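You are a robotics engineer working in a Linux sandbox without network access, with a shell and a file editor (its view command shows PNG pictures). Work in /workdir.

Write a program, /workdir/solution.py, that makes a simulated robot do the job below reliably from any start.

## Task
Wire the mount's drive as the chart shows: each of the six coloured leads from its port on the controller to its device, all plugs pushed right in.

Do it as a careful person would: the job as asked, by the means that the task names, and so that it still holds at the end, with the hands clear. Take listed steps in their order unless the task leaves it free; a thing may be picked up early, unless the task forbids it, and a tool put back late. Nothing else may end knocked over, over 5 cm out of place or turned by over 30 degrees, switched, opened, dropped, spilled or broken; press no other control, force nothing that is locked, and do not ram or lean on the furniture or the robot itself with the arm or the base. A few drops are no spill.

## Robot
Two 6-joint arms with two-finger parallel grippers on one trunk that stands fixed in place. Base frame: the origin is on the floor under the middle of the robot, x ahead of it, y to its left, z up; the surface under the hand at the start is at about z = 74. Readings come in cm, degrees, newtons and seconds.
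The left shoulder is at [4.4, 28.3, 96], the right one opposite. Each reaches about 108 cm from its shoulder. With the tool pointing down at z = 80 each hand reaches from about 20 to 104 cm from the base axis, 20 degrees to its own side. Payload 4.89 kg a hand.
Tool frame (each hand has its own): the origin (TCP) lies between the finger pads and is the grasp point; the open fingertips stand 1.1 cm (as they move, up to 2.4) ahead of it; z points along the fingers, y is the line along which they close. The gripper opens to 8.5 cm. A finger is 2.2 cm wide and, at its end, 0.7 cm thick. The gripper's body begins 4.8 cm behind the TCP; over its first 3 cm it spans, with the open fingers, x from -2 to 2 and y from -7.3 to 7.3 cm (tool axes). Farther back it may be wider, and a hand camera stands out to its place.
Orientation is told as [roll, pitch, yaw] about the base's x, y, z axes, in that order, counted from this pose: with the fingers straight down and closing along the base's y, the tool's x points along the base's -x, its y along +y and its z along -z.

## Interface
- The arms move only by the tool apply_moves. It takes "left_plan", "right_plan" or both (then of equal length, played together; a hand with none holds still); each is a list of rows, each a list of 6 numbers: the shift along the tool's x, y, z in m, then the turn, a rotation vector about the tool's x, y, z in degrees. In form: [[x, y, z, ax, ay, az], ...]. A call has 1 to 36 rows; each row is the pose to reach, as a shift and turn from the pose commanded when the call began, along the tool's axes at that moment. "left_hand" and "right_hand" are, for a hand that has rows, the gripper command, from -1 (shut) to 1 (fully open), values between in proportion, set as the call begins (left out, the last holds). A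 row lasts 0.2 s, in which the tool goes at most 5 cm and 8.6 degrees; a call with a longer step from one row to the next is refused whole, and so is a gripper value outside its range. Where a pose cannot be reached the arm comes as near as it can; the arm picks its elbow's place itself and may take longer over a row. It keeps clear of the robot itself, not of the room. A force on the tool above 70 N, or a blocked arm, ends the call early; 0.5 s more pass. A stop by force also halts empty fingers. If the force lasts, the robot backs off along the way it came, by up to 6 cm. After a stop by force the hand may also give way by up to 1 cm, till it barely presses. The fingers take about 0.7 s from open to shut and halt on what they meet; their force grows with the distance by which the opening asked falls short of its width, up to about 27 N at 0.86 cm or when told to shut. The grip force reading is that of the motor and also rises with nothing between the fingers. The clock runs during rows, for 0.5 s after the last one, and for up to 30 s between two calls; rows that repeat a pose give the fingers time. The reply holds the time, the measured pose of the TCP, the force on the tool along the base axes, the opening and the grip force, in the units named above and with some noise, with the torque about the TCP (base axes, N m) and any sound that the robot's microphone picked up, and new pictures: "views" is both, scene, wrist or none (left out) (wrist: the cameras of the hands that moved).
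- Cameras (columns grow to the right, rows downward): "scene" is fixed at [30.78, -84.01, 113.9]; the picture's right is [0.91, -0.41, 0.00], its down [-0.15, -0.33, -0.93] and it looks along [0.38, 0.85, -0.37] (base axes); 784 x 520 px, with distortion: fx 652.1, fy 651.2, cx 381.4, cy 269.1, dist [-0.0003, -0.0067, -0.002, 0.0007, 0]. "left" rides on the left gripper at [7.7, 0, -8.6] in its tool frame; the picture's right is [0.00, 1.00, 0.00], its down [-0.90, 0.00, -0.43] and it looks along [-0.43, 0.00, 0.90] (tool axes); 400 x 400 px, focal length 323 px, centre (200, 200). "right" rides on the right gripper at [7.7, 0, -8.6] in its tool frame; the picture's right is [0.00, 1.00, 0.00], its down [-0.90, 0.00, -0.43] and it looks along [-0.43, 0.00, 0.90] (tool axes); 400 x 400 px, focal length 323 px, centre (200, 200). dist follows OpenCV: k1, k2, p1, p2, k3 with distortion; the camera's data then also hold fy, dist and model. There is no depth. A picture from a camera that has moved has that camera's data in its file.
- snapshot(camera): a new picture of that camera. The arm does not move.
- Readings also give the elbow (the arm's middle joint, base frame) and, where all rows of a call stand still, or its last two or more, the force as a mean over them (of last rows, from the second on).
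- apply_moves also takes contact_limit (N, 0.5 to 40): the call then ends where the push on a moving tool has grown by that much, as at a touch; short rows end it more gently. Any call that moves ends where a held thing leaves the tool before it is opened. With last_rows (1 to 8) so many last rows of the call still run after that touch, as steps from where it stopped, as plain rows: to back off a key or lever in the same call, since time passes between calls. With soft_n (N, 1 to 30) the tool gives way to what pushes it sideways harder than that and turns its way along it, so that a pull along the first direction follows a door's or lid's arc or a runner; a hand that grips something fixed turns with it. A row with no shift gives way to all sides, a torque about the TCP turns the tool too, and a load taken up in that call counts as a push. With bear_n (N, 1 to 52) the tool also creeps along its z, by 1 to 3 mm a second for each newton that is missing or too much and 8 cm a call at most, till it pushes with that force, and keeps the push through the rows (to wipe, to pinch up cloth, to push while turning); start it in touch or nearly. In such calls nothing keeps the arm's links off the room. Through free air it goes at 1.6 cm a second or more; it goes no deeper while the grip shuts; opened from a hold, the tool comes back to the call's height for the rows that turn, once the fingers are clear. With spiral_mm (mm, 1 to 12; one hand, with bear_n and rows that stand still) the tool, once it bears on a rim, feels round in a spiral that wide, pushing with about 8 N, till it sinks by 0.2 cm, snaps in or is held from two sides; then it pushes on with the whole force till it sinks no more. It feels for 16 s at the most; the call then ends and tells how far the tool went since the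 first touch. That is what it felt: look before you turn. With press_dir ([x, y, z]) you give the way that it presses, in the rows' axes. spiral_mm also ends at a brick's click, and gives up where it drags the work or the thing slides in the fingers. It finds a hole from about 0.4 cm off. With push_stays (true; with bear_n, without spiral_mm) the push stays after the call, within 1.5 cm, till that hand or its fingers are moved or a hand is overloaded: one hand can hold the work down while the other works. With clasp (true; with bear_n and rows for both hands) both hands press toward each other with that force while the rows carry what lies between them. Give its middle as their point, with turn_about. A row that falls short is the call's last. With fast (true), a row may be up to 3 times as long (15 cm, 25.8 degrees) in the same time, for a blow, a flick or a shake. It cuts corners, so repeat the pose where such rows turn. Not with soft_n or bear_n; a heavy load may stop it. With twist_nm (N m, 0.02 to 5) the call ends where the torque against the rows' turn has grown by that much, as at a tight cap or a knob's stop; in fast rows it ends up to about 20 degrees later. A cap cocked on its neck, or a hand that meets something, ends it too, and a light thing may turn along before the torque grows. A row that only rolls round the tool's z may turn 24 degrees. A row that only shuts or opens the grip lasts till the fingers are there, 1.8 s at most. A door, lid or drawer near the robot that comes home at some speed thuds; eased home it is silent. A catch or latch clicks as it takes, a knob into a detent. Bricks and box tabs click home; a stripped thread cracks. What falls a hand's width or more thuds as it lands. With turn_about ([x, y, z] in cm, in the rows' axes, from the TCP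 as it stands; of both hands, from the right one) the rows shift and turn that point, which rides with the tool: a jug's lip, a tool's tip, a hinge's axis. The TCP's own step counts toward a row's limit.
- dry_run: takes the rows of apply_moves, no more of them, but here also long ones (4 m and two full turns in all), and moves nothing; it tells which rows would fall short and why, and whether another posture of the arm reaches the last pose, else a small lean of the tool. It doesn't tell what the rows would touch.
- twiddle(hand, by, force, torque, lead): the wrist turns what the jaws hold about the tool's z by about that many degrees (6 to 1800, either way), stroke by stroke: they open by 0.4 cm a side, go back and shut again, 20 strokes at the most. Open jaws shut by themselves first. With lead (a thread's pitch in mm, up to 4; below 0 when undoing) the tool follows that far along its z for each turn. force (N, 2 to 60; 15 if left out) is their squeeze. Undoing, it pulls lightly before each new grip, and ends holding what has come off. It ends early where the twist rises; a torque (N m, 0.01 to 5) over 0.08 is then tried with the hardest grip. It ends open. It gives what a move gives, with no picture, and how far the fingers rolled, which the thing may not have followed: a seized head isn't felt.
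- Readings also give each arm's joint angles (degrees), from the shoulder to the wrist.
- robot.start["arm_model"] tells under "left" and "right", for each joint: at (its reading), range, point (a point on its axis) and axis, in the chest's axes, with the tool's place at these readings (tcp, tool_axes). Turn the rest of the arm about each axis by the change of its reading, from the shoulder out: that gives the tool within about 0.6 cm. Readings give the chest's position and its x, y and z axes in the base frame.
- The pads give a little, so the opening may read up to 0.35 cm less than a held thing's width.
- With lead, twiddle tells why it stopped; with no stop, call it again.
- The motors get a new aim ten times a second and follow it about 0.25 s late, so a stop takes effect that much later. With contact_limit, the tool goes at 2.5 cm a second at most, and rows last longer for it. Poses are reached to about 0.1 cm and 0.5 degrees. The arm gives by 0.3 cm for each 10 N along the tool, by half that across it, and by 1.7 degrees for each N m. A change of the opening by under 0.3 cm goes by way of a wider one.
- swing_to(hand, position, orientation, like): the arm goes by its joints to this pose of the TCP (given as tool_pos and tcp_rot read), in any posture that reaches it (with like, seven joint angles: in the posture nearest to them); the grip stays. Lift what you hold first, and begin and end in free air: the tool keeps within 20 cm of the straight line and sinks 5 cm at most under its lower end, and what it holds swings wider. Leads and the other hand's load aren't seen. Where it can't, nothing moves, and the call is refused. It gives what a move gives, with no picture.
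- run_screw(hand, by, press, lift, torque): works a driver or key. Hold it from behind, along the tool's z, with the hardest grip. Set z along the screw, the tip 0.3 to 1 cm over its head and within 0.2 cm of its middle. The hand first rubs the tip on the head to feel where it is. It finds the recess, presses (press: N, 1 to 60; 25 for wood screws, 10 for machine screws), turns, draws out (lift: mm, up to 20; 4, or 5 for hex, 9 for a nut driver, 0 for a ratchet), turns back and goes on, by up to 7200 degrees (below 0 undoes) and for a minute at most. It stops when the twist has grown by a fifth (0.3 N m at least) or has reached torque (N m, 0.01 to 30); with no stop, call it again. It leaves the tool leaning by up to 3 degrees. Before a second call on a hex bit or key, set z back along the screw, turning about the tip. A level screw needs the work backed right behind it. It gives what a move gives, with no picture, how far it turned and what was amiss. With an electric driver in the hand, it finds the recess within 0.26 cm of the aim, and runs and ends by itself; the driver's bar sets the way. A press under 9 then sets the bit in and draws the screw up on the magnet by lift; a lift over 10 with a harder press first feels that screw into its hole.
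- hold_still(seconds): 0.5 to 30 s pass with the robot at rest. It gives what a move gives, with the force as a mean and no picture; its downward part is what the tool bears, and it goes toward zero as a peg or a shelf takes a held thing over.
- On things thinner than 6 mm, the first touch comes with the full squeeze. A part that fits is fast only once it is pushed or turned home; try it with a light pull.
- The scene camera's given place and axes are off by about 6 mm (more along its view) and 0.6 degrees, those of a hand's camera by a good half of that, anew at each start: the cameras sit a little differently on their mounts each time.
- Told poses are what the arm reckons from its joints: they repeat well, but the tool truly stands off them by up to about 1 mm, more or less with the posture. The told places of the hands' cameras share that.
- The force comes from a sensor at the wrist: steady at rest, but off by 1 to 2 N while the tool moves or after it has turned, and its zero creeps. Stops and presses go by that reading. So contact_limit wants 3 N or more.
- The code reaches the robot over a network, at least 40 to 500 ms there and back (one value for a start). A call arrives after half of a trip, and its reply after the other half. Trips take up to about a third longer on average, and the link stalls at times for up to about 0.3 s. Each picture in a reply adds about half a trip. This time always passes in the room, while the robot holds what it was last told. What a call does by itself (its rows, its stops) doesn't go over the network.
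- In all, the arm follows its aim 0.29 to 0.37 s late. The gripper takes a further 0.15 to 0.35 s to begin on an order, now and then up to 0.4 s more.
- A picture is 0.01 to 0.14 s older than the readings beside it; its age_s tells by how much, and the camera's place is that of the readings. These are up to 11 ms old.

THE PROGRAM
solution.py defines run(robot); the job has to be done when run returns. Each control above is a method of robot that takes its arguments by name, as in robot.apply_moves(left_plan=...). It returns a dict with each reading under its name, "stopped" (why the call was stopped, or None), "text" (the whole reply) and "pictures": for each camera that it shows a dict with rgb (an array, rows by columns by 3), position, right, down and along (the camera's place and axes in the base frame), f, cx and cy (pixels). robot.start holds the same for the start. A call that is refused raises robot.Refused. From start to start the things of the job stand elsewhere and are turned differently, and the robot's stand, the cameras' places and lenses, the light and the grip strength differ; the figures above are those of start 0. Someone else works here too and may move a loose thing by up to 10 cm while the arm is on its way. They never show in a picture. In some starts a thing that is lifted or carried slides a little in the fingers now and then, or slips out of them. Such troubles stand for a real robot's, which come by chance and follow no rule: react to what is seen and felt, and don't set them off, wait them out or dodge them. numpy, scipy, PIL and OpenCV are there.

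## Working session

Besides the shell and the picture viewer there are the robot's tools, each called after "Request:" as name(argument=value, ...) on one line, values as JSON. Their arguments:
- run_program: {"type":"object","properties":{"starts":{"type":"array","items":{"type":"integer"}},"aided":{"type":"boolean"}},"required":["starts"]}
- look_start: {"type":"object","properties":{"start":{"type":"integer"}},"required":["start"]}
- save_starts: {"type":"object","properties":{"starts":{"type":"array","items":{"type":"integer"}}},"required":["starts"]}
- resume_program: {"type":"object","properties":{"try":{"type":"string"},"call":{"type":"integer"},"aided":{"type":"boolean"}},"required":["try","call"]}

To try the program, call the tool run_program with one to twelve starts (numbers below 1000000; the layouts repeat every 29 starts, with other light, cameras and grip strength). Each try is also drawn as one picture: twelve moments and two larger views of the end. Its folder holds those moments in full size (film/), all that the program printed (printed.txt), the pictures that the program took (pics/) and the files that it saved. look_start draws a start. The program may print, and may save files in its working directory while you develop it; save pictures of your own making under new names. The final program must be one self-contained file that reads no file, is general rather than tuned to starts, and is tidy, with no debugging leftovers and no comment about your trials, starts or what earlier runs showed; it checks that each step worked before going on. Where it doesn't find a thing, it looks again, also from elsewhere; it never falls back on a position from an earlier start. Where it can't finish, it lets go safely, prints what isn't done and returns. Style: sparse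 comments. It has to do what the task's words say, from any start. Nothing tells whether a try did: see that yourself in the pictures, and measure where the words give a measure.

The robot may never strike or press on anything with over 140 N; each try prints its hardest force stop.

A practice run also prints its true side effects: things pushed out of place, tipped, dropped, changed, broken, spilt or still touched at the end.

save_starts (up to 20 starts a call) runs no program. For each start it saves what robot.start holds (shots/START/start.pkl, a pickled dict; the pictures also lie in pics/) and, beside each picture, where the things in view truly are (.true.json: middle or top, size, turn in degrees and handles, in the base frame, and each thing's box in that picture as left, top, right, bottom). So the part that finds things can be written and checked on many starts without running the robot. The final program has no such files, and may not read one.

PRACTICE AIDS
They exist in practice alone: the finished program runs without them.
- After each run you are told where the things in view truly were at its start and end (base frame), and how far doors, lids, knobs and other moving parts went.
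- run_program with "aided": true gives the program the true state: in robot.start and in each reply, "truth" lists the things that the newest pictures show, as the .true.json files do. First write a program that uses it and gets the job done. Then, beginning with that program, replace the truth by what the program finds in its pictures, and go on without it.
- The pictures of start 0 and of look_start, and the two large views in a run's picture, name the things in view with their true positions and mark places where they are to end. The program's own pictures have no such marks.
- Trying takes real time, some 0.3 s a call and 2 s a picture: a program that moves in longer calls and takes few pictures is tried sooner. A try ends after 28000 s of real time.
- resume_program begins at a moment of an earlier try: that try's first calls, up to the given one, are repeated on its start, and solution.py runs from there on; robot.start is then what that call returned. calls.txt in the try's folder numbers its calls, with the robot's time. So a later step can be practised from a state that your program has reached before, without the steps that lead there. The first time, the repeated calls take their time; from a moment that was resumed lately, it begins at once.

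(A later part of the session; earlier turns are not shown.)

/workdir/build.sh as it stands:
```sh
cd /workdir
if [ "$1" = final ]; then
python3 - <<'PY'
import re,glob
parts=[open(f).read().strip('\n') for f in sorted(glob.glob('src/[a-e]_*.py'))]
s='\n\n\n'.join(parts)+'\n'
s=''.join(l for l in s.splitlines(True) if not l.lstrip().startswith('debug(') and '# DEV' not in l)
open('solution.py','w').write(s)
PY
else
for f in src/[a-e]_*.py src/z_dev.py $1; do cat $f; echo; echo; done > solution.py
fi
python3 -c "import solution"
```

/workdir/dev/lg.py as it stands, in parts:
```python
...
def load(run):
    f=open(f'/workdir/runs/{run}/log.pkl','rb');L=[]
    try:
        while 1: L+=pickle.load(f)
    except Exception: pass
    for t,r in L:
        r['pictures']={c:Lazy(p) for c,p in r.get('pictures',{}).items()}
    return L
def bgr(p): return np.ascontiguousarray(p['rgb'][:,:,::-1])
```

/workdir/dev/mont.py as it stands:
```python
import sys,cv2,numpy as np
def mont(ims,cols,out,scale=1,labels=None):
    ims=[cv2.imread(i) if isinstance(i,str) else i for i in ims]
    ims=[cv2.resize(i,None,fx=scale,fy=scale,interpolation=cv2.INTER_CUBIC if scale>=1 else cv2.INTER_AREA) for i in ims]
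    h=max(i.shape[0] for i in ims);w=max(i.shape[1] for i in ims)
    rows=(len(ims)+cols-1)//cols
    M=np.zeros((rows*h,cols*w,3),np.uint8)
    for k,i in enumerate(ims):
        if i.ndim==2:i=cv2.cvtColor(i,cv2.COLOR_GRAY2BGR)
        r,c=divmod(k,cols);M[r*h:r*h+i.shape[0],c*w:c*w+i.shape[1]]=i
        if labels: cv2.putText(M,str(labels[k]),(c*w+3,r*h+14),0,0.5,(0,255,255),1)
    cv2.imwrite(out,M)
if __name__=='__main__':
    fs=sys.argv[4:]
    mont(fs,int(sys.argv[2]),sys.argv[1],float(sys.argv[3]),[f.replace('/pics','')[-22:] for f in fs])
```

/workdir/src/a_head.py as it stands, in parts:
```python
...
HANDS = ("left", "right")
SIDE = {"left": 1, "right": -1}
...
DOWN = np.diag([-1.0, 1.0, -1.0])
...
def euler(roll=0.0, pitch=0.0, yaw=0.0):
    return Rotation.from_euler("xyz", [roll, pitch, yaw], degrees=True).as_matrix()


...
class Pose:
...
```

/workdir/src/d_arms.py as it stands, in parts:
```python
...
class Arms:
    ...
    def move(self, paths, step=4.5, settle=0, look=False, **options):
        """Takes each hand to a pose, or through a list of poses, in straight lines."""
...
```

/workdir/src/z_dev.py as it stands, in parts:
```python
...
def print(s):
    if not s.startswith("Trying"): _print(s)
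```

View /workdir/start0/pics/000_scene.png

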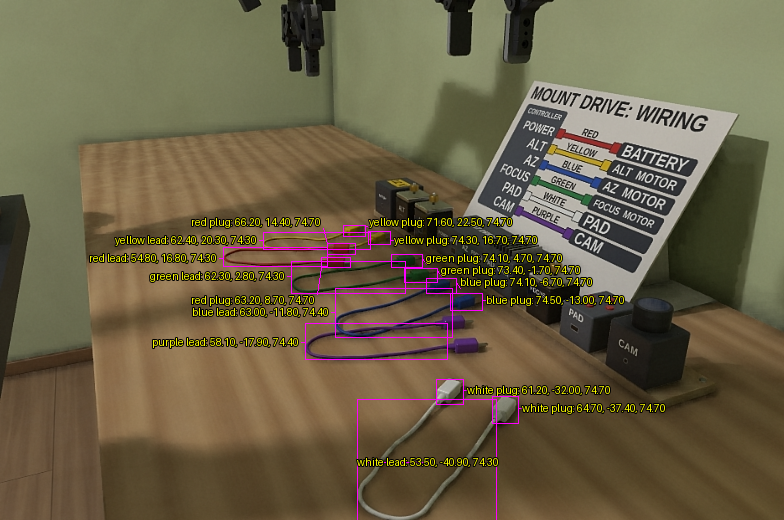

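```bash
cd /workdir/dev && cat lg.py; cat > leant.py <<'E'
import sys,glob,re
from lg import *
from multiprocessing import Pool
def f(d):
    run=d.split('/')[-1]
    try:L=load(run)
    except Exception as e: return run,[],[]
    out=[];hi=[]
    for k,(t,r) in enumerate(L):
        tx=r.get('text','')
        for l in tx.split('\n'):
            if re.search('leant|hardest|blocked|struck|bump',l): out.append(f'{run} {k} {t} {l[:200]}')
        for h in('left','right'):
            if h+'_tool_pos' in r: hi.append((r[h+'_tool_pos'][2],k,t,h,r[h+'_tool_pos'],r[h+'_tcp_rot'],r[h+'_elbow']))
    hi.sort(reverse=True)
    return run,out,[x for x in hi if x[1]>0][:1]
ds=sorted(sum([glob.glob(f'/workdir/runs/{p}_*') for p in sys.argv[1:]],[]))
with Pool(4) as p:
    for run,out,hi in p.imap(f,ds):
        for o in out: print('!!',o)
        if hi and hi[0][0]>108.5: print(run,hi[0][1:])
E
python3 leant.py 009 010 011 012 013 014 015; cat ../runs/015_start116/printed.txt | tail -5; sed -n 175,180p ../runs/015_start116/calls.txt | cut -c1-300
```

```text
import pickle,cv2,numpy as np,sys,glob
sys.path[:0]=['/workdir/dev','/workdir']
from mont import mont
np.set_printoptions(precision=3,suppress=True,linewidth=200)
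class Lazy(dict):
    def __getitem__(s,k):
        v=dict.__getitem__(s,k)
        return cv2.imdecode(v,1) if k=='rgb' and v.ndim<3 else v
def load(run):
    f=open(f'/workdir/runs/{run}/log.pkl','rb');L=[]
    try:
        while 1: L+=pickle.load(f)
    except Exception: pass
    for t,r in L:
        r['pictures']={c:Lazy(p) for c,p in r.get('pictures',{}).items()}
    return L
def bgr(p): return np.ascontiguousarray(p['rgb'][:,:,::-1])
012_start28 (48, 'lay_in_lane/lay', 'right', [75.32, -21.88, 110.51], [-0.1, 0.1, -36.0], [27.69, -39.19, 132.39])
!! 015_start116 177 lay/ease the left wrist leant on something, up to 72 N
!! 015_start116 177 lay/ease hardest press of base, trunk or arm so far: 71 N
!! 015_start116 177 lay/ease stopped in row 10 (left hand): the arm was blocked (hand on something outside); the commanded pose is now the measured one
!! 015_start116 178 put_back/ease the left wrist leant on something, up to 51 N
!! 015_start116 178 put_back/ease hardest press of base, trunk or arm so far: 71 N
!! 015_start116 179 put_back/ease hardest press of base, trunk or arm so far: 71 N
!! 015_start116 180 put_back/let_go hardest press of base, trunk or arm so far: 71 N
!! 015_start116 181 let_go/rise hardest press of base, trunk or arm so far: 71 N
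!! 015_start116 182 wire/survey hardest press of base, trunk or arm so far: 71 N
!! 015_start116 183 wire/survey hardest press of base, trunk or arm so far: 71 N
!! 015_start116 184 wire/survey hardest press of base, trunk or arm so far: 71 N
!! 015_start116 185 wire/survey hardest press of base, trunk or arm so far: 71 N
!! 015_start116 186 wire/survey hardest press of base, trunk or arm so far: 71 N
!! 015_start116 187 wire/survey hardest press of base, trunk or arm so far: 71 N
!! 015_start116 188 wire/survey hardest press of base, trunk or arm so far: 71 N
!! 015_start116 189 wire/survey hardest press of base, trunk or arm so far: 71 N
!! 015_start116 190 wire/survey hardest press of base, trunk or arm so far: 71 N
!! 015_start116 191 work_with/park hardest press of base, trunk or arm so far: 71 N
!! 015_start116 192 lay/take hardest press of base, trunk or arm so far: 71 N
!! 015_start116 193 lay/take hardest press of base, trunk or arm so far: 71 N
!! 015_start116 194 lay/take hardest press of base, trunk or arm so far: 71 N
!! 015_start116 195 lay/ease hardest press of base, trunk or arm so far: 71 N
!! 015_start116 196 lay/ease hardest press of base, trunk or arm so far: 71 N
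!! 015_start116 197 lay/ease hardest press of base, trunk or arm so far: 71 N
!! 015_start116 198 lay/let_go hardest press of base, trunk or arm so far: 71 N
!! 015_start116 199 let_go/rise hardest press of base, trunk or arm so far: 71 N
!! 015_start116 200 wire/survey hardest press of base, trunk or arm so far: 71 N
!! 015_start116 201 wire/survey hardest press of base, trunk or arm so far: 71 N
!! 015_start116 202 wire/survey hardest press of base, trunk or arm so far: 71 N
!! 015_start116 203 wire/survey hardest press of base, trunk or arm so far: 71 N
!! 015_start116 204 wire/survey hardest press of base, trunk or arm so far: 71 N
!! 015_start116 205 wire/survey hardest press of base, trunk or arm so far: 71 N
!! 015_start116 206 wire/survey hardest press of base, trunk or arm so far: 71 N
!! 015_start116 207 wire/survey hardest press of base, trunk or arm so far: 71 N
!! 015_start116 208 wire/survey hardest press of base, trunk or arm so far: 71 N
!! 015_start116 209 work_with/park hardest press of base, trunk or arm so far: 71 N
!! 015_start116 210 lay/take hardest press of base, trunk or arm so far: 71 N
!! 015_start116 211 lay/take hardest press of base, trunk or arm so far: 71 N
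!! 015_start116 212 lay/take hardest press of base, trunk or arm so far: 71 N
!! 015_start116 213 lay/ease hardest press of base, trunk or arm so far: 71 N
!! 015_start116 214 lay/ease hardest press of base, trunk or arm so far: 71 N
!! 015_start116 215 lay/ease hardest press of base, trunk or arm so far: 71 N
!! 015_start116 216 lay/ease hardest press of base, trunk or arm so far: 71 N
!! 015_start116 217 lay/let_go hardest press of base, trunk or arm so far: 71 N
!! 015_start116 218 let_go/rise hardest press of base, trunk or arm so far: 71 N
!! 015_start116 219 wire/survey hardest press of base, trunk or arm so far: 71 N
!! 015_start116 220 wire/survey hardest press of base, trunk or arm so far: 71 N
!! 015_start116 221 wire/survey hardest press of base, trunk or arm so far: 71 N
!! 015_start116 222 wire/survey hardest press of base, trunk or arm so far: 71 N
!! 015_start116 223 wire/survey hardest press of base, trunk or arm so far: 71 N
!! 015_start116 224 wire/survey hardest press of base, trunk or arm so far: 71 N
!! 015_start116 225 wire/survey hardest press of base, trunk or arm so far: 71 N
!! 015_start116 226 wire/survey hardest press of base, trunk or arm so far: 71 N
!! 015_start116 227 wire/survey hardest press of base, trunk or arm so far: 71 N
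!! 015_start116 228 work_with/park hardest press of base, trunk or arm so far: 71 N
!! 015_start116 229 lay/take hardest press of base, trunk or arm so far: 71 N
!! 015_start116 230 lay/take hardest press of base, trunk or arm so far: 71 N
!! 015_start116 231 lay/take hardest press of base, trunk or arm so far: 71 N
!! 015_start116 232 lay/ease hardest press of base, trunk or arm so far: 71 N
!! 015_start116 233 lay/ease hardest press of base, trunk or arm so far: 71 N
!! 015_start116 234 lay/ease hardest press of base, trunk or arm so far: 71 N
!! 015_start116 235 lay/ease hardest press of base, trunk or arm so far: 71 N
!! 015_start116 236 lay/let_go hardest press of base, trunk or arm so far: 71 N
!! 015_start116 237 let_go/rise hardest press of base, trunk or arm so far: 71 N
!! 015_start116 238 wire/survey hardest press of base, trunk or arm so far: 71 N
!! 015_start116 239 wire/survey hardest press of base, trunk or arm so far: 71 N
!! 015_start116 240 wire/survey hardest press of base, trunk or arm so far: 71 N
!! 015_start116 241 wire/survey hardest press of base, trunk or arm so far: 71 N
!! 015_start116 242 wire/survey hardest press of base, trunk or arm so far: 71 N
!! 015_start116 243 wire/survey hardest press of base, trunk or arm so far: 71 N
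!! 015_start116 244 wire/survey hardest press of base, trunk or arm so far: 71 N
!! 015_start116 245 wire/survey hardest press of base, trunk or arm so far: 71 N
!! 015_start116 246 wire/survey hardest press of base, trunk or arm so far: 71 N
!! 015_start116 247 work_with/park hardest press of base, trunk or arm so far: 71 N
!! 015_start116 248 lay/take hardest press of base, trunk or arm so far: 71 N
!! 015_start116 249 lay/take hardest press of base, trunk or arm so far: 71 N
!! 015_start116 250 lay/take hardest press of base, trunk or arm so far: 71 N
!! 015_start116 251 lay/ease hardest press of base, trunk or arm so far: 71 N
!! 015_start116 252 lay/ease hardest press of base, trunk or arm so far: 71 N
!! 015_start116 253 lay/ease hardest press of base, trunk or arm so far: 71 N
!! 015_start116 254 lay/let_go hardest press of base, trunk or arm so far: 71 N
!! 015_start116 255 let_go/rise hardest press of base, trunk or arm so far: 71 N
!! 015_start116 256 wire/survey hardest press of base, trunk or arm so far: 71 N
!! 015_start116 257 wire/survey hardest press of base, trunk or arm so far: 71 N
!! 015_start116 258 wire/survey hardest press of base, trunk or arm so far: 71 N
!! 015_start116 259 wire/survey hardest press of base, trunk or arm so far: 71 N
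!! 015_start116 260 wire/survey hardest press of base, trunk or arm so far: 71 N
!! 015_start116 261 wire/survey hardest press of base, trunk or arm so far: 71 N
!! 015_start116 262 wire/survey hardest press of base, trunk or arm so far: 71 N
!! 015_start116 263 wire/survey hardest press of base, trunk or arm so far: 71 N
!! 015_start116 264 wire/survey hardest press of base, trunk or arm so far: 71 N
!! 015_start116 265 work_with/park hardest press of base, trunk or arm so far: 71 N
!! 015_start116 266 connect/look_closely hardest press of base, trunk or arm so far: 71 N
!! 015_start116 267 connect/look_closely hardest press of base, trunk or arm so far: 71 N
!! 015_start116 268 connect/look_closely hardest press of base, trunk or arm so far: 71 N
!! 015_start116 269 connect/look_closely hardest press of base, trunk or arm so far: 71 N
!! 015_start116 270 pick/take hardest press of base, trunk or arm so far: 71 N
!! 015_start116 271 pick/take hardest press of base, trunk or arm so far: 71 N
!! 015_start116 272 pick/take hardest press of base, trunk or arm so far: 71 N
!! 015_start116 273 carry/ease hardest press of base, trunk or arm so far: 71 N
!! 015_start116 274 plug_in/place hardest press of base, trunk or arm so far: 71 N
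!! 015_start116 275 plug_in/place hardest press of base, trunk or arm so far: 71 N
!! 015_start116 276 plug_in/place hardest press of base, trunk or arm so far: 71 N
!! 015_start116 277 plug_in/push hardest press of base, trunk or arm so far: 71 N
!! 015_start116 278 plug_in/push hardest press of base, trunk or arm so far: 71 N
!! 015_start116 279 plug_in/push hardest press of base, trunk or arm so far: 71 N
!! 015_start116 280 plug_in/push hardest press of base, trunk or arm so far: 71 N
!! 015_start116 281 plug_in/push hardest press of base, trunk or arm so far: 71 N
!! 015_start116 282 plug_in/push hardest press of base, trunk or arm so far: 71 N
!! 015_start116 283 plug_in/push hardest press of base, trunk or arm so far: 71 N
!! 015_start116 284 plug_in/push hardest press of base, trunk or arm so far: 71 N
!! 015_start116 285 connect/let_go hardest press of base, trunk or arm so far: 71 N
!! 015_start116 286 let_go/rise hardest press of base, trunk or arm so far: 71 N
!! 015_start116 287 wire/survey hardest press of base, trunk or arm so far: 71 N
!! 015_start116 288 wire/survey hardest press of base, trunk or arm so far: 71 N
!! 015_start116 289 wire/survey hardest press of base, trunk or arm so far: 71 N
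!! 015_start116 290 wire/survey hardest press of base, trunk or arm so far: 71 N
!! 015_start116 291 wire/survey hardest press of base, trunk or arm so far: 71 N
!! 015_start116 292 wire/survey hardest press of base, trunk or arm so far: 71 N
!! 015_start116 293 wire/survey hardest press of base, trunk or arm so far: 71 N
!! 015_start116 294 wire/survey hardest press of base, trunk or arm so far: 71 N
!! 015_start116 295 wire/survey hardest press of base, trunk or arm so far: 71 N
!! 015_start116 296 work_with/park hardest press of base, trunk or arm so far: 71 N
!! 015_start116 297 connect/look_closely hardest press of base, trunk or arm so far: 71 N
!! 015_start116 298 connect/look_closely hardest press of base, trunk or arm so far: 71 N
!! 015_start116 299 connect/look_closely hardest press of base, trunk or arm so far: 71 N
!! 015_start116 300 connect/look_closely hardest press of base, trunk or arm so far: 71 N
!! 015_start116 301 pick/take hardest press of base, trunk or arm so far: 71 N
!! 015_start116 302 pick/take hardest press of base, trunk or arm so far: 71 N
!! 015_start116 303 pick/take hardest press of base, trunk or arm so far: 71 N
!! 015_start116 304 carry/ease hardest press of base, trunk or arm so far: 71 N
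!! 015_start116 305 plug_in/place hardest press of base, trunk or arm so far: 71 N
!! 015_start116 306 plug_in/push hardest press of base, trunk or arm so far: 71 N
!! 015_start116 307 plug_in/push hardest press of base, trunk or arm so far: 71 N
!! 015_start116 308 plug_in/push hardest press of base, trunk or arm so far: 71 N
!! 015_start116 309 plug_in/push hardest press of base, trunk or arm so far: 71 N
!! 015_start116 310 plug_in/push hardest press of base, trunk or arm so far: 71 N
!! 015_start116 311 plug_in/push hardest press of base, trunk or arm so far: 71 N
!! 015_start116 312 plug_in/push hardest press of base, trunk or arm so far: 71 N
!! 015_start116 313 plug_in/push hardest press of base, trunk or arm so far: 71 N
!! 015_start116 314 plug_in/push hardest press of base, trunk or arm so far: 71 N
!! 015_start116 315 connect/let_go hardest press of base, trunk or arm so far: 71 N
!! 015_start116 316 let_go/rise hardest press of base, trunk or arm so far: 71 N
!! 015_start116 317 wire/survey hardest press of base, trunk or arm so far: 71 N
!! 015_start116 318 wire/survey hardest press of base, trunk or arm so far: 71 N
!! 015_start116 319 wire/survey hardest press of base, trunk or arm so far: 71 N
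!! 015_start116 320 wire/survey hardest press of base, trunk or arm so far: 71 N
!! 015_start116 321 wire/survey hardest press of base, trunk or arm so far: 71 N
!! 015_start116 322 wire/survey hardest press of base, trunk or arm so far: 71 N
!! 015_start116 323 wire/survey hardest press of base, trunk or arm so far: 71 N
!! 015_start116 324 wire/survey hardest press of base, trunk or arm so far: 71 N
!! 015_start116 325 wire/survey hardest press of base, trunk or arm so far: 71 N
!! 015_start116 326 work_with/park hardest press of base, trunk or arm so far: 71 N
!! 015_start116 327 connect/look_closely hardest press of base, trunk or arm so far: 71 N
!! 015_start116 328 connect/look_closely hardest press of base, trunk or arm so far: 71 N
!! 015_start116 329 connect/look_closely hardest press of base, trunk or arm so far: 71 N
!! 015_start116 330 connect/look_closely hardest press of base, trunk or arm so far: 71 N
!! 015_start116 331 pick/take hardest press of base, trunk or arm so far: 71 N
!! 015_start116 332 pick/take hardest press of base, trunk or arm so far: 71 N
!! 015_start116 333 pick/take hardest press of base, trunk or arm so far: 71 N
!! 015_start116 334 carry/ease hardest press of base, trunk or arm so far: 71 N
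!! 015_start116 335 plug_in/place hardest press of base, trunk or arm so far: 71 N
!! 015_start116 336 plug_in/place hardest press of base, trunk or arm so far: 71 N
!! 015_start116 337 plug_in/push hardest press of base, trunk or arm so far: 71 N
!! 015_start116 338 plug_in/push hardest press of base, trunk or arm so far: 71 N
!! 015_start116 339 plug_in/push hardest press of base, trunk or arm so far: 71 N
!! 015_start116 340 plug_in/push hardest press of base, trunk or arm so far: 71 N
!! 015_start116 341 plug_in/push hardest press of base, trunk or arm so far: 71 N
!! 015_start116 342 plug_in/push hardest press of base, trunk or arm so far: 71 N
!! 015_start116 343 plug_in/push hardest press of base, trunk or arm so far: 71 N
!! 015_start116 344 plug_in/push hardest press of base, trunk or arm so far: 71 N
!! 015_start116 345 plug_in/push hardest press of base, trunk or arm so far: 71 N
!! 015_start116 346 plug_in/push hardest press of base, trunk or arm so far: 71 N
!! 015_start116 347 connect/let_go hardest press of base, trunk or arm so far: 71 N
!! 015_start116 348 let_go/rise hardest press of base, trunk or arm so far: 71 N
< truncated lines 194-295 >
...onnect/look_closely hardest press of base, trunk or arm so far: 71 N
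!! 015_start116 451 connect/look_closely hardest press of base, trunk or arm so far: 71 N
!! 015_start116 452 connect/look_closely hardest press of base, trunk or arm so far: 71 N
!! 015_start116 453 connect/look_closely hardest press of base, trunk or arm so far: 71 N
!! 015_start116 454 pick/take hardest press of base, trunk or arm so far: 71 N
!! 015_start116 455 pick/take hardest press of base, trunk or arm so far: 71 N
!! 015_start116 456 pick/take hardest press of base, trunk or arm so far: 71 N
!! 015_start116 457 carry/ease hardest press of base, trunk or arm so far: 71 N
!! 015_start116 458 plug_in/place hardest press of base, trunk or arm so far: 71 N
!! 015_start116 459 plug_in/place hardest press of base, trunk or arm so far: 71 N
!! 015_start116 460 plug_in/push hardest press of base, trunk or arm so far: 71 N
!! 015_start116 461 plug_in/push hardest press of base, trunk or arm so far: 71 N
!! 015_start116 462 plug_in/push hardest press of base, trunk or arm so far: 71 N
!! 015_start116 463 plug_in/push hardest press of base, trunk or arm so far: 71 N
!! 015_start116 464 plug_in/push hardest press of base, trunk or arm so far: 71 N
!! 015_start116 465 plug_in/push hardest press of base, trunk or arm so far: 71 N
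!! 015_start116 466 plug_in/push hardest press of base, trunk or arm so far: 71 N
!! 015_start116 467 plug_in/push hardest press of base, trunk or arm so far: 71 N
!! 015_start116 468 connect/let_go hardest press of base, trunk or arm so far: 71 N
!! 015_start116 469 let_go/rise hardest press of base, trunk or arm so far: 71 N
!! 015_start116 470 wire/survey hardest press of base, trunk or arm so far: 71 N
!! 015_start116 471 wire/survey hardest press of base, trunk or arm so far: 71 N
!! 015_start116 472 wire/survey hardest press of base, trunk or arm so far: 71 N
!! 015_start116 473 wire/survey hardest press of base, trunk or arm so far: 71 N
!! 015_start116 474 wire/survey hardest press of base, trunk or arm so far: 71 N
!! 015_start116 475 wire/survey hardest press of base, trunk or arm so far: 71 N
!! 015_start116 476 wire/survey hardest press of base, trunk or arm so far: 71 N
!! 015_start116 477 wire/survey hardest press of base, trunk or arm so far: 71 N
!! 015_start116 478 wire/survey hardest press of base, trunk or arm so far: 71 N
!! 015_start116 479 work_with/park hardest press of base, trunk or arm so far: 71 N
!! 015_start116 480 connect/look_closely hardest press of base, trunk or arm so far: 71 N
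!! 015_start116 481 connect/look_closely hardest press of base, trunk or arm so far: 71 N
!! 015_start116 482 connect/look_closely hardest press of base, trunk or arm so far: 71 N
!! 015_start116 483 connect/look_closely hardest press of base, trunk or arm so far: 71 N
!! 015_start116 484 pick/take hardest press of base, trunk or arm so far: 71 N
!! 015_start116 485 pick/take hardest press of base, trunk or arm so far: 71 N
!! 015_start116 486 pick/take hardest press of base, trunk or arm so far: 71 N
!! 015_start116 487 carry/ease hardest press of base, trunk or arm so far: 71 N
!! 015_start116 488 plug_in/place hardest press of base, trunk or arm so far: 71 N
!! 015_start116 489 plug_in/place hardest press of base, trunk or arm so far: 71 N
!! 015_start116 490 plug_in/push hardest press of base, trunk or arm so far: 71 N
!! 015_start116 491 plug_in/push hardest press of base, trunk or arm so far: 71 N
!! 015_start116 492 plug_in/push hardest press of base, trunk or arm so far: 71 N
!! 015_start116 493 plug_in/push hardest press of base, trunk or arm so far: 71 N
!! 015_start116 494 plug_in/push hardest press of base, trunk or arm so far: 71 N
!! 015_start116 495 plug_in/push hardest press of base, trunk or arm so far: 71 N
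!! 015_start116 496 plug_in/push hardest press of base, trunk or arm so far: 71 N
!! 015_start116 497 plug_in/push hardest press of base, trunk or arm so far: 71 N
!! 015_start116 498 connect/let_go hardest press of base, trunk or arm so far: 71 N
!! 015_start116 499 let_go/rise hardest press of base, trunk or arm so far: 71 N
!! 015_start116 500 wire/survey hardest press of base, trunk or arm so far: 71 N
!! 015_start116 501 wire/survey hardest press of base, trunk or arm so far: 71 N
!! 015_start116 502 wire/survey hardest press of base, trunk or arm so far: 71 N
!! 015_start116 503 wire/survey hardest press of base, trunk or arm so far: 71 N
!! 015_start116 504 wire/survey hardest press of base, trunk or arm so far: 71 N
!! 015_start116 505 wire/survey hardest press of base, trunk or arm so far: 71 N
!! 015_start116 506 wire/survey hardest press of base, trunk or arm so far: 71 N
!! 015_start116 507 wire/survey hardest press of base, trunk or arm so far: 71 N
!! 015_start116 508 wire/survey hardest press of base, trunk or arm so far: 71 N
!! 015_start116 509 work_with/park hardest press of base, trunk or arm so far: 71 N
!! 015_start116 510 connect/look_closely hardest press of base, trunk or arm so far: 71 N
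!! 015_start116 511 connect/look_closely hardest press of base, trunk or arm so far: 71 N
!! 015_start116 512 connect/look_closely hardest press of base, trunk or arm so far: 71 N
!! 015_start116 513 connect/look_closely hardest press of base, trunk or arm so far: 71 N
!! 015_start116 514 pick/take hardest press of base, trunk or arm so far: 71 N
!! 015_start116 515 pick/take hardest press of base, trunk or arm so far: 71 N
!! 015_start116 516 pick/take hardest press of base, trunk or arm so far: 71 N
!! 015_start116 517 carry/ease hardest press of base, trunk or arm so far: 71 N
!! 015_start116 518 plug_in/place hardest press of base, trunk or arm so far: 71 N
!! 015_start116 519 plug_in/push hardest press of base, trunk or arm so far: 71 N
!! 015_start116 520 plug_in/push hardest press of base, trunk or arm so far: 71 N
!! 015_start116 521 plug_in/push hardest press of base, trunk or arm so far: 71 N
!! 015_start116 522 plug_in/push hardest press of base, trunk or arm so far: 71 N
!! 015_start116 523 plug_in/push hardest press of base, trunk or arm so far: 71 N
!! 015_start116 524 plug_in/push hardest press of base, trunk or arm so far: 71 N
!! 015_start116 525 plug_in/push hardest press of base, trunk or arm so far: 71 N
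!! 015_start116 526 plug_in/push hardest press of base, trunk or arm so far: 71 N
!! 015_start116 527 plug_in/push hardest press of base, trunk or arm so far: 71 N
!! 015_start116 528 connect/let_go hardest press of base, trunk or arm so far: 71 N
!! 015_start116 529 let_go/rise hardest press of base, trunk or arm so far: 71 N
!! 015_start116 530 wire/survey hardest press of base, trunk or arm so far: 71 N
!! 015_start116 531 wire/survey hardest press of base, trunk or arm so far: 71 N
!! 015_start116 532 wire/survey hardest press of base, trunk or arm so far: 71 N
!! 015_start116 533 wire/survey hardest press of base, trunk or arm so far: 71 N
!! 015_start116 534 wire/survey hardest press of base, trunk or arm so far: 71 N
!! 015_start116 535 wire/survey hardest press of base, trunk or arm so far: 71 N
!! 015_start116 536 wire/survey hardest press of base, trunk or arm so far: 71 N
!! 015_start116 537 wire/survey hardest press of base, trunk or arm so far: 71 N
!! 015_start116 538 wire/survey hardest press of base, trunk or arm so far: 71 N
!! 015_start116 539 work_with/park hardest press of base, trunk or arm so far: 71 N
!! 015_start116 540 connect/look_closely hardest press of base, trunk or arm so far: 71 N
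!! 015_start116 541 connect/look_closely hardest press of base, trunk or arm so far: 71 N
!! 015_start116 542 connect/look_closely hardest press of base, trunk or arm so far: 71 N
!! 015_start116 543 connect/look_closely hardest press of base, trunk or arm so far: 71 N
!! 015_start116 544 pick/take hardest press of base, trunk or arm so far: 71 N
!! 015_start116 545 pick/take hardest press of base, trunk or arm so far: 71 N
!! 015_start116 546 pick/take hardest press of base, trunk or arm so far: 71 N
!! 015_start116 547 carry/ease hardest press of base, trunk or arm so far: 71 N
!! 015_start116 548 plug_in/place hardest press of base, trunk or arm so far: 71 N
!! 015_start116 549 plug_in/place hardest press of base, trunk or arm so far: 71 N
!! 015_start116 550 plug_in/push hardest press of base, trunk or arm so far: 71 N
!! 015_start116 551 plug_in/push hardest press of base, trunk or arm so far: 71 N
!! 015_start116 552 plug_in/push hardest press of base, trunk or arm so far: 71 N
!! 015_start116 553 plug_in/push hardest press of base, trunk or arm so far: 71 N
!! 015_start116 554 plug_in/push hardest press of base, trunk or arm so far: 71 N
!! 015_start116 555 plug_in/push hardest press of base, trunk or arm so far: 71 N
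!! 015_start116 556 plug_in/push hardest press of base, trunk or arm so far: 71 N
!! 015_start116 557 plug_in/push hardest press of base, trunk or arm so far: 71 N
!! 015_start116 558 plug_in/push hardest press of base, trunk or arm so far: 71 N
!! 015_start116 559 plug_in/push hardest press of base, trunk or arm so far: 71 N
!! 015_start116 560 connect/let_go hardest press of base, trunk or arm so far: 71 N
!! 015_start116 561 let_go/rise hardest press of base, trunk or arm so far: 71 N
!! 015_start116 562 wire/survey hardest press of base, trunk or arm so far: 71 N
!! 015_start116 563 wire/survey hardest press of base, trunk or arm so far: 71 N
!! 015_start116 564 wire/survey hardest press of base, trunk or arm so far: 71 N
!! 015_start116 565 wire/survey hardest press of base, trunk or arm so far: 71 N
!! 015_start116 566 wire/survey hardest press of base, trunk or arm so far: 71 N
!! 015_start116 567 wire/survey hardest press of base, trunk or arm so far: 71 N
!! 015_start116 568 wire/survey hardest press of base, trunk or arm so far: 71 N
!! 015_start116 569 wire/survey hardest press of base, trunk or arm so far: 71 N
!! 015_start116 570 wire/survey hardest press of base, trunk or arm so far: 71 N
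!! 015_start116 571 work_with/park hardest press of base, trunk or arm so far: 71 N
!! 015_start116 572 connect/look_closely hardest press of base, trunk or arm so far: 71 N
!! 015_start116 573 connect/look_closely hardest press of base, trunk or arm so far: 71 N
!! 015_start116 574 connect/look_closely hardest press of base, trunk or arm so far: 71 N
!! 015_start116 575 connect/look_closely hardest press of base, trunk or arm so far: 71 N
!! 015_start116 576 pick/take hardest press of base, trunk or arm so far: 71 N
!! 015_start116 577 pick/take hardest press of base, trunk or arm so far: 71 N
!! 015_start116 578 pick/take hardest press of base, trunk or arm so far: 71 N
!! 015_start116 579 carry/ease hardest press of base, trunk or arm so far: 71 N
!! 015_start116 580 plug_in/place hardest press of base, trunk or arm so far: 71 N
!! 015_start116 581 plug_in/place hardest press of base, trunk or arm so far: 71 N
!! 015_start116 582 plug_in/push hardest press of base, trunk or arm so far: 71 N
!! 015_start116 583 plug_in/push hardest press of base, trunk or arm so far: 71 N
!! 015_start116 584 plug_in/push hardest press of base, trunk or arm so far: 71 N
!! 015_start116 585 plug_in/push hardest press of base, trunk or arm so far: 71 N
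!! 015_start116 586 plug_in/push hardest press of base, trunk or arm so far: 71 N
!! 015_start116 587 plug_in/push hardest press of base, trunk or arm so far: 71 N
!! 015_start116 588 plug_in/push hardest press of base, trunk or arm so far: 71 N
!! 015_start116 589 plug_in/push hardest press of base, trunk or arm so far: 71 N
!! 015_start116 590 plug_in/push hardest press of base, trunk or arm so far: 71 N
!! 015_start116 591 connect/let_go hardest press of base, trunk or arm so far: 71 N
!! 015_start116 592 let_go/rise hardest press of base, trunk or arm so far: 71 N
!! 015_start116 593 wire/survey hardest press of base, trunk or arm so far: 71 N
!! 015_start116 594 wire/survey hardest press of base, trunk or arm so far: 71 N
!! 015_start116 595 wire/survey hardest press of base, trunk or arm so far: 71 N
!! 015_start116 596 wire/survey hardest press of base, trunk or arm so far: 71 N
!! 015_start116 597 wire/survey hardest press of base, trunk or arm so far: 71 N
!! 015_start116 598 wire/survey hardest press of base, trunk or arm so far: 71 N
!! 015_start116 599 wire/survey hardest press of base, trunk or arm so far: 71 N
!! 015_start116 600 wire/survey hardest press of base, trunk or arm so far: 71 N
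!! 015_start116 601 wire/survey hardest press of base, trunk or arm so far: 71 N
!! 015_start116 602 work_with/park hardest press of base, trunk or arm so far: 71 N
!! 015_start116 603 connect/look_closely hardest press of base, trunk or arm so far: 71 N
!! 015_start116 604 connect/look_closely hardest press of base, trunk or arm so far: 71 N
!! 015_start116 605 connect/look_closely hardest press of base, trunk or arm so far: 71 N
!! 015_start116 606 connect/look_closely hardest press of base, trunk or arm so far: 71 N
!! 015_start116 607 pick/take hardest press of base, trunk or arm so far: 71 N
!! 015_start116 608 pick/take hardest press of base, trunk or arm so far: 71 N
!! 015_start116 609 pick/take hardest press of base, trunk or arm so far: 71 N
!! 015_start116 610 carry/ease hardest press of base, trunk or arm so far: 71 N
!! 015_start116 611 plug_in/place hardest press of base, trunk or arm so far: 71 N
!! 015_start116 612 plug_in/push hardest press of base, trunk or arm so far: 71 N
!! 015_start116 613 plug_in/push hardest press of base, trunk or arm so far: 71 N
!! 015_start116 614 plug_in/push hardest press of base, trunk or arm so far: 71 N
!! 015_start116 615 plug_in/push hardest press of base, trunk or arm so far: 71 N
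!! 015_start116 616 plug_in/push hardest press of base, trunk or arm so far: 71 N
!! 015_start116 617 plug_in/push hardest press of base, trunk or arm so far: 71 N
!! 015_start116 618 plug_in/push hardest press of base, trunk or arm so far: 71 N
!! 015_start116 619 connect/let_go hardest press of base, trunk or arm so far: 71 N
!! 015_start116 620 let_go/rise hardest press of base, trunk or arm so far: 71 N
!! 015_start116 621 wire/inspect hardest press of base, trunk or arm so far: 71 N
!! 015_start116 622 wire/inspect hardest press of base, trunk or arm so far: 71 N
!! 015_start116 623 wire/inspect hardest press of base, trunk or arm so far: 71 N
!! 015_start116 624 wire/inspect hardest press of base, trunk or arm so far: 71 N
!! 015_start116 625 wire/inspect hardest press of base, trunk or arm so far: 71 N
!! 015_start116 626 wire/inspect hardest press of base, trunk or arm so far: 71 N
!! 015_start116 627 withdraw/park hardest press of base, trunk or arm so far: 71 N
015_start116 (177, 'lay/ease', 'left', [70.36, 7.04, 114.49], [-0.1, 0.2, 32.9], [28.39, 34.0, 131.3])
12 of 12 plugs are right in.
175 722.8 s apply_moves
176 740.4 s apply_moves
177 746.2 s apply_moves
178 763.2 s apply_moves
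179 766.6 s apply_moves
180 768.6 s apply_moves
```

View /workdir/runs/015_start116/film.png

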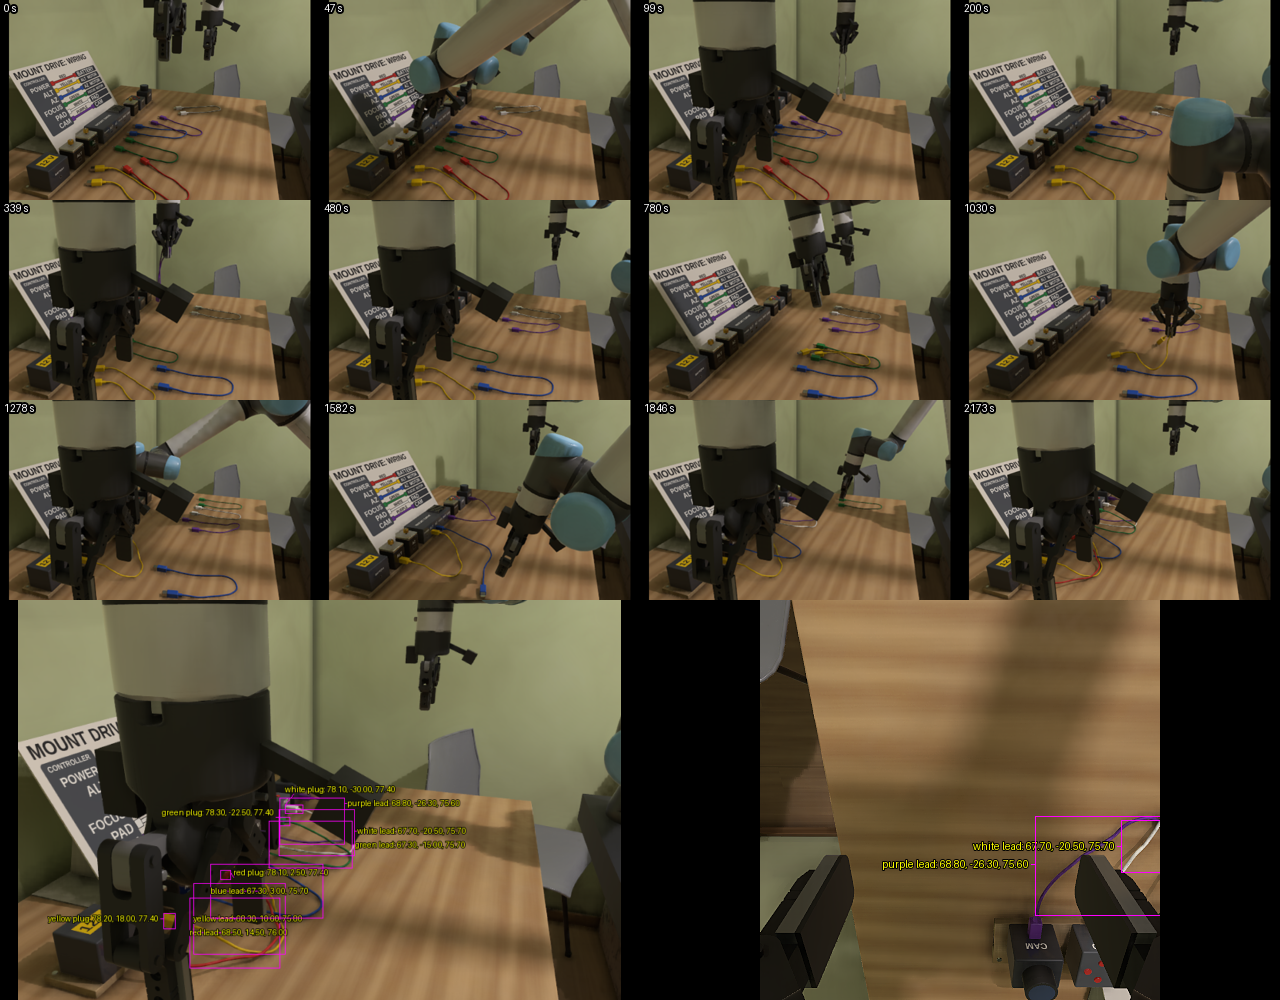

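```bash
cd /workdir && sed -i "s/leant|hardest|blocked/leant|blocked/" dev/leant.py && cat > dev/up.py <<'E'
def _run(robot):
    a=Arms(robot)
    a.move({h:Pose([55,35*SIDE[h],104],DOWN) for h in HANDS})
    a.move({h:Pose([64,35*SIDE[h],108],euler(0,-80,-20*SIDE[h])@DOWN) for h in HANDS},look=True)
    a.move({h:Pose([64,35*SIDE[h],116],euler(0,-112,-25*SIDE[h])@DOWN) for h in HANDS},look=True)
E
sh build.sh dev/up.py
```

```text
(no output)
```

Request:
run_program(starts=[0,1,28], aided=true)

```text
start 0: the program ran to its end; ended at 8 s after 3 calls; force stops 0; side effects: none; picture: runs/016_start0/film.png
truly, at the start (base frame, cm): red lead middle [54.8, 16.8, 74.3]; red plug middle [66.2, 14.4, 74.7], turned -118.0 degrees; red plug middle [63.2, 8.7, 74.7], turned -118.0 degrees; yellow lead middle [62.4, 20.3, 74.3]; yellow plug middle [71.6, 22.5, 74.7], turned -66.0 degrees; yellow plug middle [74.3, 16.7, 74.7], turned -66.0 degrees; blue lead middle [63.0, -11.8, 74.4]; blue plug middle [74.1, -6.7, 74.7], turned -79.0 degrees; blue plug middle [74.5, -13.0, 74.7], turned -82.0 degrees; green lead middle [62.3, 2.8, 74.3]; green plug middle [74.1, 4.7, 74.7], turned -97.0 degrees; green plug middle [73.4, -1.7, 74.7], turned -97.0 degrees; white lead middle [53.5, -40.9, 74.3]; white plug middle [61.2, -32.0, 74.7], turned -57.0 degrees; white plug middle [64.7, -37.4, 74.7], turned -57.0 degrees; purple lead middle [58.1, -17.9, 74.4]
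truly, at the end (base frame, cm): red lead middle [54.8, 16.8, 74.3]; blue plug middle [74.5, -13.0, 74.7], turned -82.0 degrees; white lead middle [53.5, -40.9, 74.3]; white plug middle [64.7, -37.4, 74.7], turned -57.0 degrees; purple lead middle [58.1, -17.9, 74.4]

start 1: the program ran to its end; ended at 8 s after 3 calls; force stops 0; side effects: none; picture: runs/016_start1/film.png
truly, at the start (base frame, cm): red lead middle [60.9, 11.0, 74.3]; red plug middle [72.5, 16.3, 74.7], turned -72.0 degrees; red plug middle [71.6, 9.0, 74.7], turned -78.0 degrees; yellow lead middle [54.6, 28.5, 74.3]; yellow plug middle [66.1, 25.3, 74.7], turned -121.0 degrees; yellow plug middle [62.8, 19.8, 74.7], turned -121.0 degrees; blue lead middle [57.2, -11.5, 74.3]; blue plug middle [69.0, -10.6, 74.7], turned -101.0 degrees; blue plug middle [67.8, -16.9, 74.7], turned -101.0 degrees; green lead middle [60.0, -0.8, 74.3]; green plug middle [69.7, 3.4, 74.7], turned -87.0 degrees; green plug middle [72.8, -0.8, 74.7], turned -82.0 degrees; white lead middle [54.5, -41.9, 74.3]; white plug middle [62.7, -33.5, 74.7], turned -60.0 degrees; white plug middle [65.9, -39.1, 74.7], turned -60.0 degrees; purple lead middle [59.8, -24.2, 74.3]
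truly, at the end (base frame, cm): red lead middle [60.9, 11.0, 74.3]; red plug middle [72.5, 16.3, 74.7], turned -72.0 degrees; red plug middle [71.6, 9.0, 74.7], turned -78.0 degrees; yellow lead middle [54.6, 28.5, 74.3]; yellow plug middle [66.1, 25.3, 74.7], turned -121.0 degrees; yellow plug middle [62.8, 19.8, 74.7], turned -121.0 degrees; blue lead middle [57.2, -11.5, 74.3]; blue plug middle [69.0, -10.6, 74.7], turned -101.0 degrees; green lead middle [60.0, -0.8, 74.3]; green plug middle [69.7, 3.4, 74.7], turned -87.0 degrees; white lead middle [54.5, -41.9, 74.3]; white plug middle [62.7, -33.5, 74.7], turned -60.0 degrees; white plug middle [65.9, -39.1, 74.7], turned -60.0 degrees; purple lead middle [59.8, -24.2, 74.3]

start 28: the program ran to its end; ended at 7 s after 3 calls; force stops 0; side effects: none; picture: runs/016_start28/film.png
truly, at the start (base frame, cm): red lead middle [69.2, 14.2, 74.3]; red plug middle [80.5, 17.2, 74.7], turned -91.0 degrees; red plug middle [80.5, 10.8, 74.7], turned -91.0 degrees; yellow lead middle [64.1, 28.2, 74.3]; yellow plug middle [75.8, 30.2, 74.7], turned -96.0 degrees; yellow plug middle [75.2, 23.9, 74.7], turned -96.0 degrees; blue lead middle [69.0, -18.9, 74.5]; blue plug middle [76.9, -10.1, 74.7], turned -60.0 degrees; blue plug middle [80.4, -15.4, 74.7], turned -57.0 degrees; green lead middle [70.9, -2.8, 74.3]; green plug middle [82.3, 1.0, 74.7], turned -87.0 degrees; green plug middle [82.6, -5.4, 74.7], turned -87.0 degrees; white lead middle [68.4, -45.2, 74.3]; white plug middle [75.6, -36.0, 74.7], turned -54.0 degrees; white plug middle [79.4, -41.1, 74.7], turned -54.0 degrees; purple lead middle [70.1, -21.2, 74.5]
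truly, at the end (base frame, cm): green plug middle [82.3, 1.0, 74.7], turned -87.0 degrees; white lead middle [68.4, -45.2, 74.3]; white plug middle [75.6, -36.0, 74.7], turned -54.0 degrees; white plug middle [79.4, -41.1, 74.7], turned -54.0 degrees; purple lead middle [70.1, -21.2, 74.5]; purple plug middle [81.8, -23.1, 74.7], turned -114.0 degrees; purple plug middle [79.3, -28.8, 74.7], turned -115.0 degrees
```

```bash
cd /workdir && sh build.sh && cd dev && python3 -c "
from lg import *
ims=[];lab=[]
for s in (0,1,28):
    L=load(f'016_start{s}')
    for k in (2,3):
        for h in ('left','right'):
            p=L[k][1]['pictures'][h];ims.append(bgr(p));lab.append(f'{s} {k} {h}')
mont(ims,4,'../v/a.png',1,lab)
"
```

```text
(no output)
```

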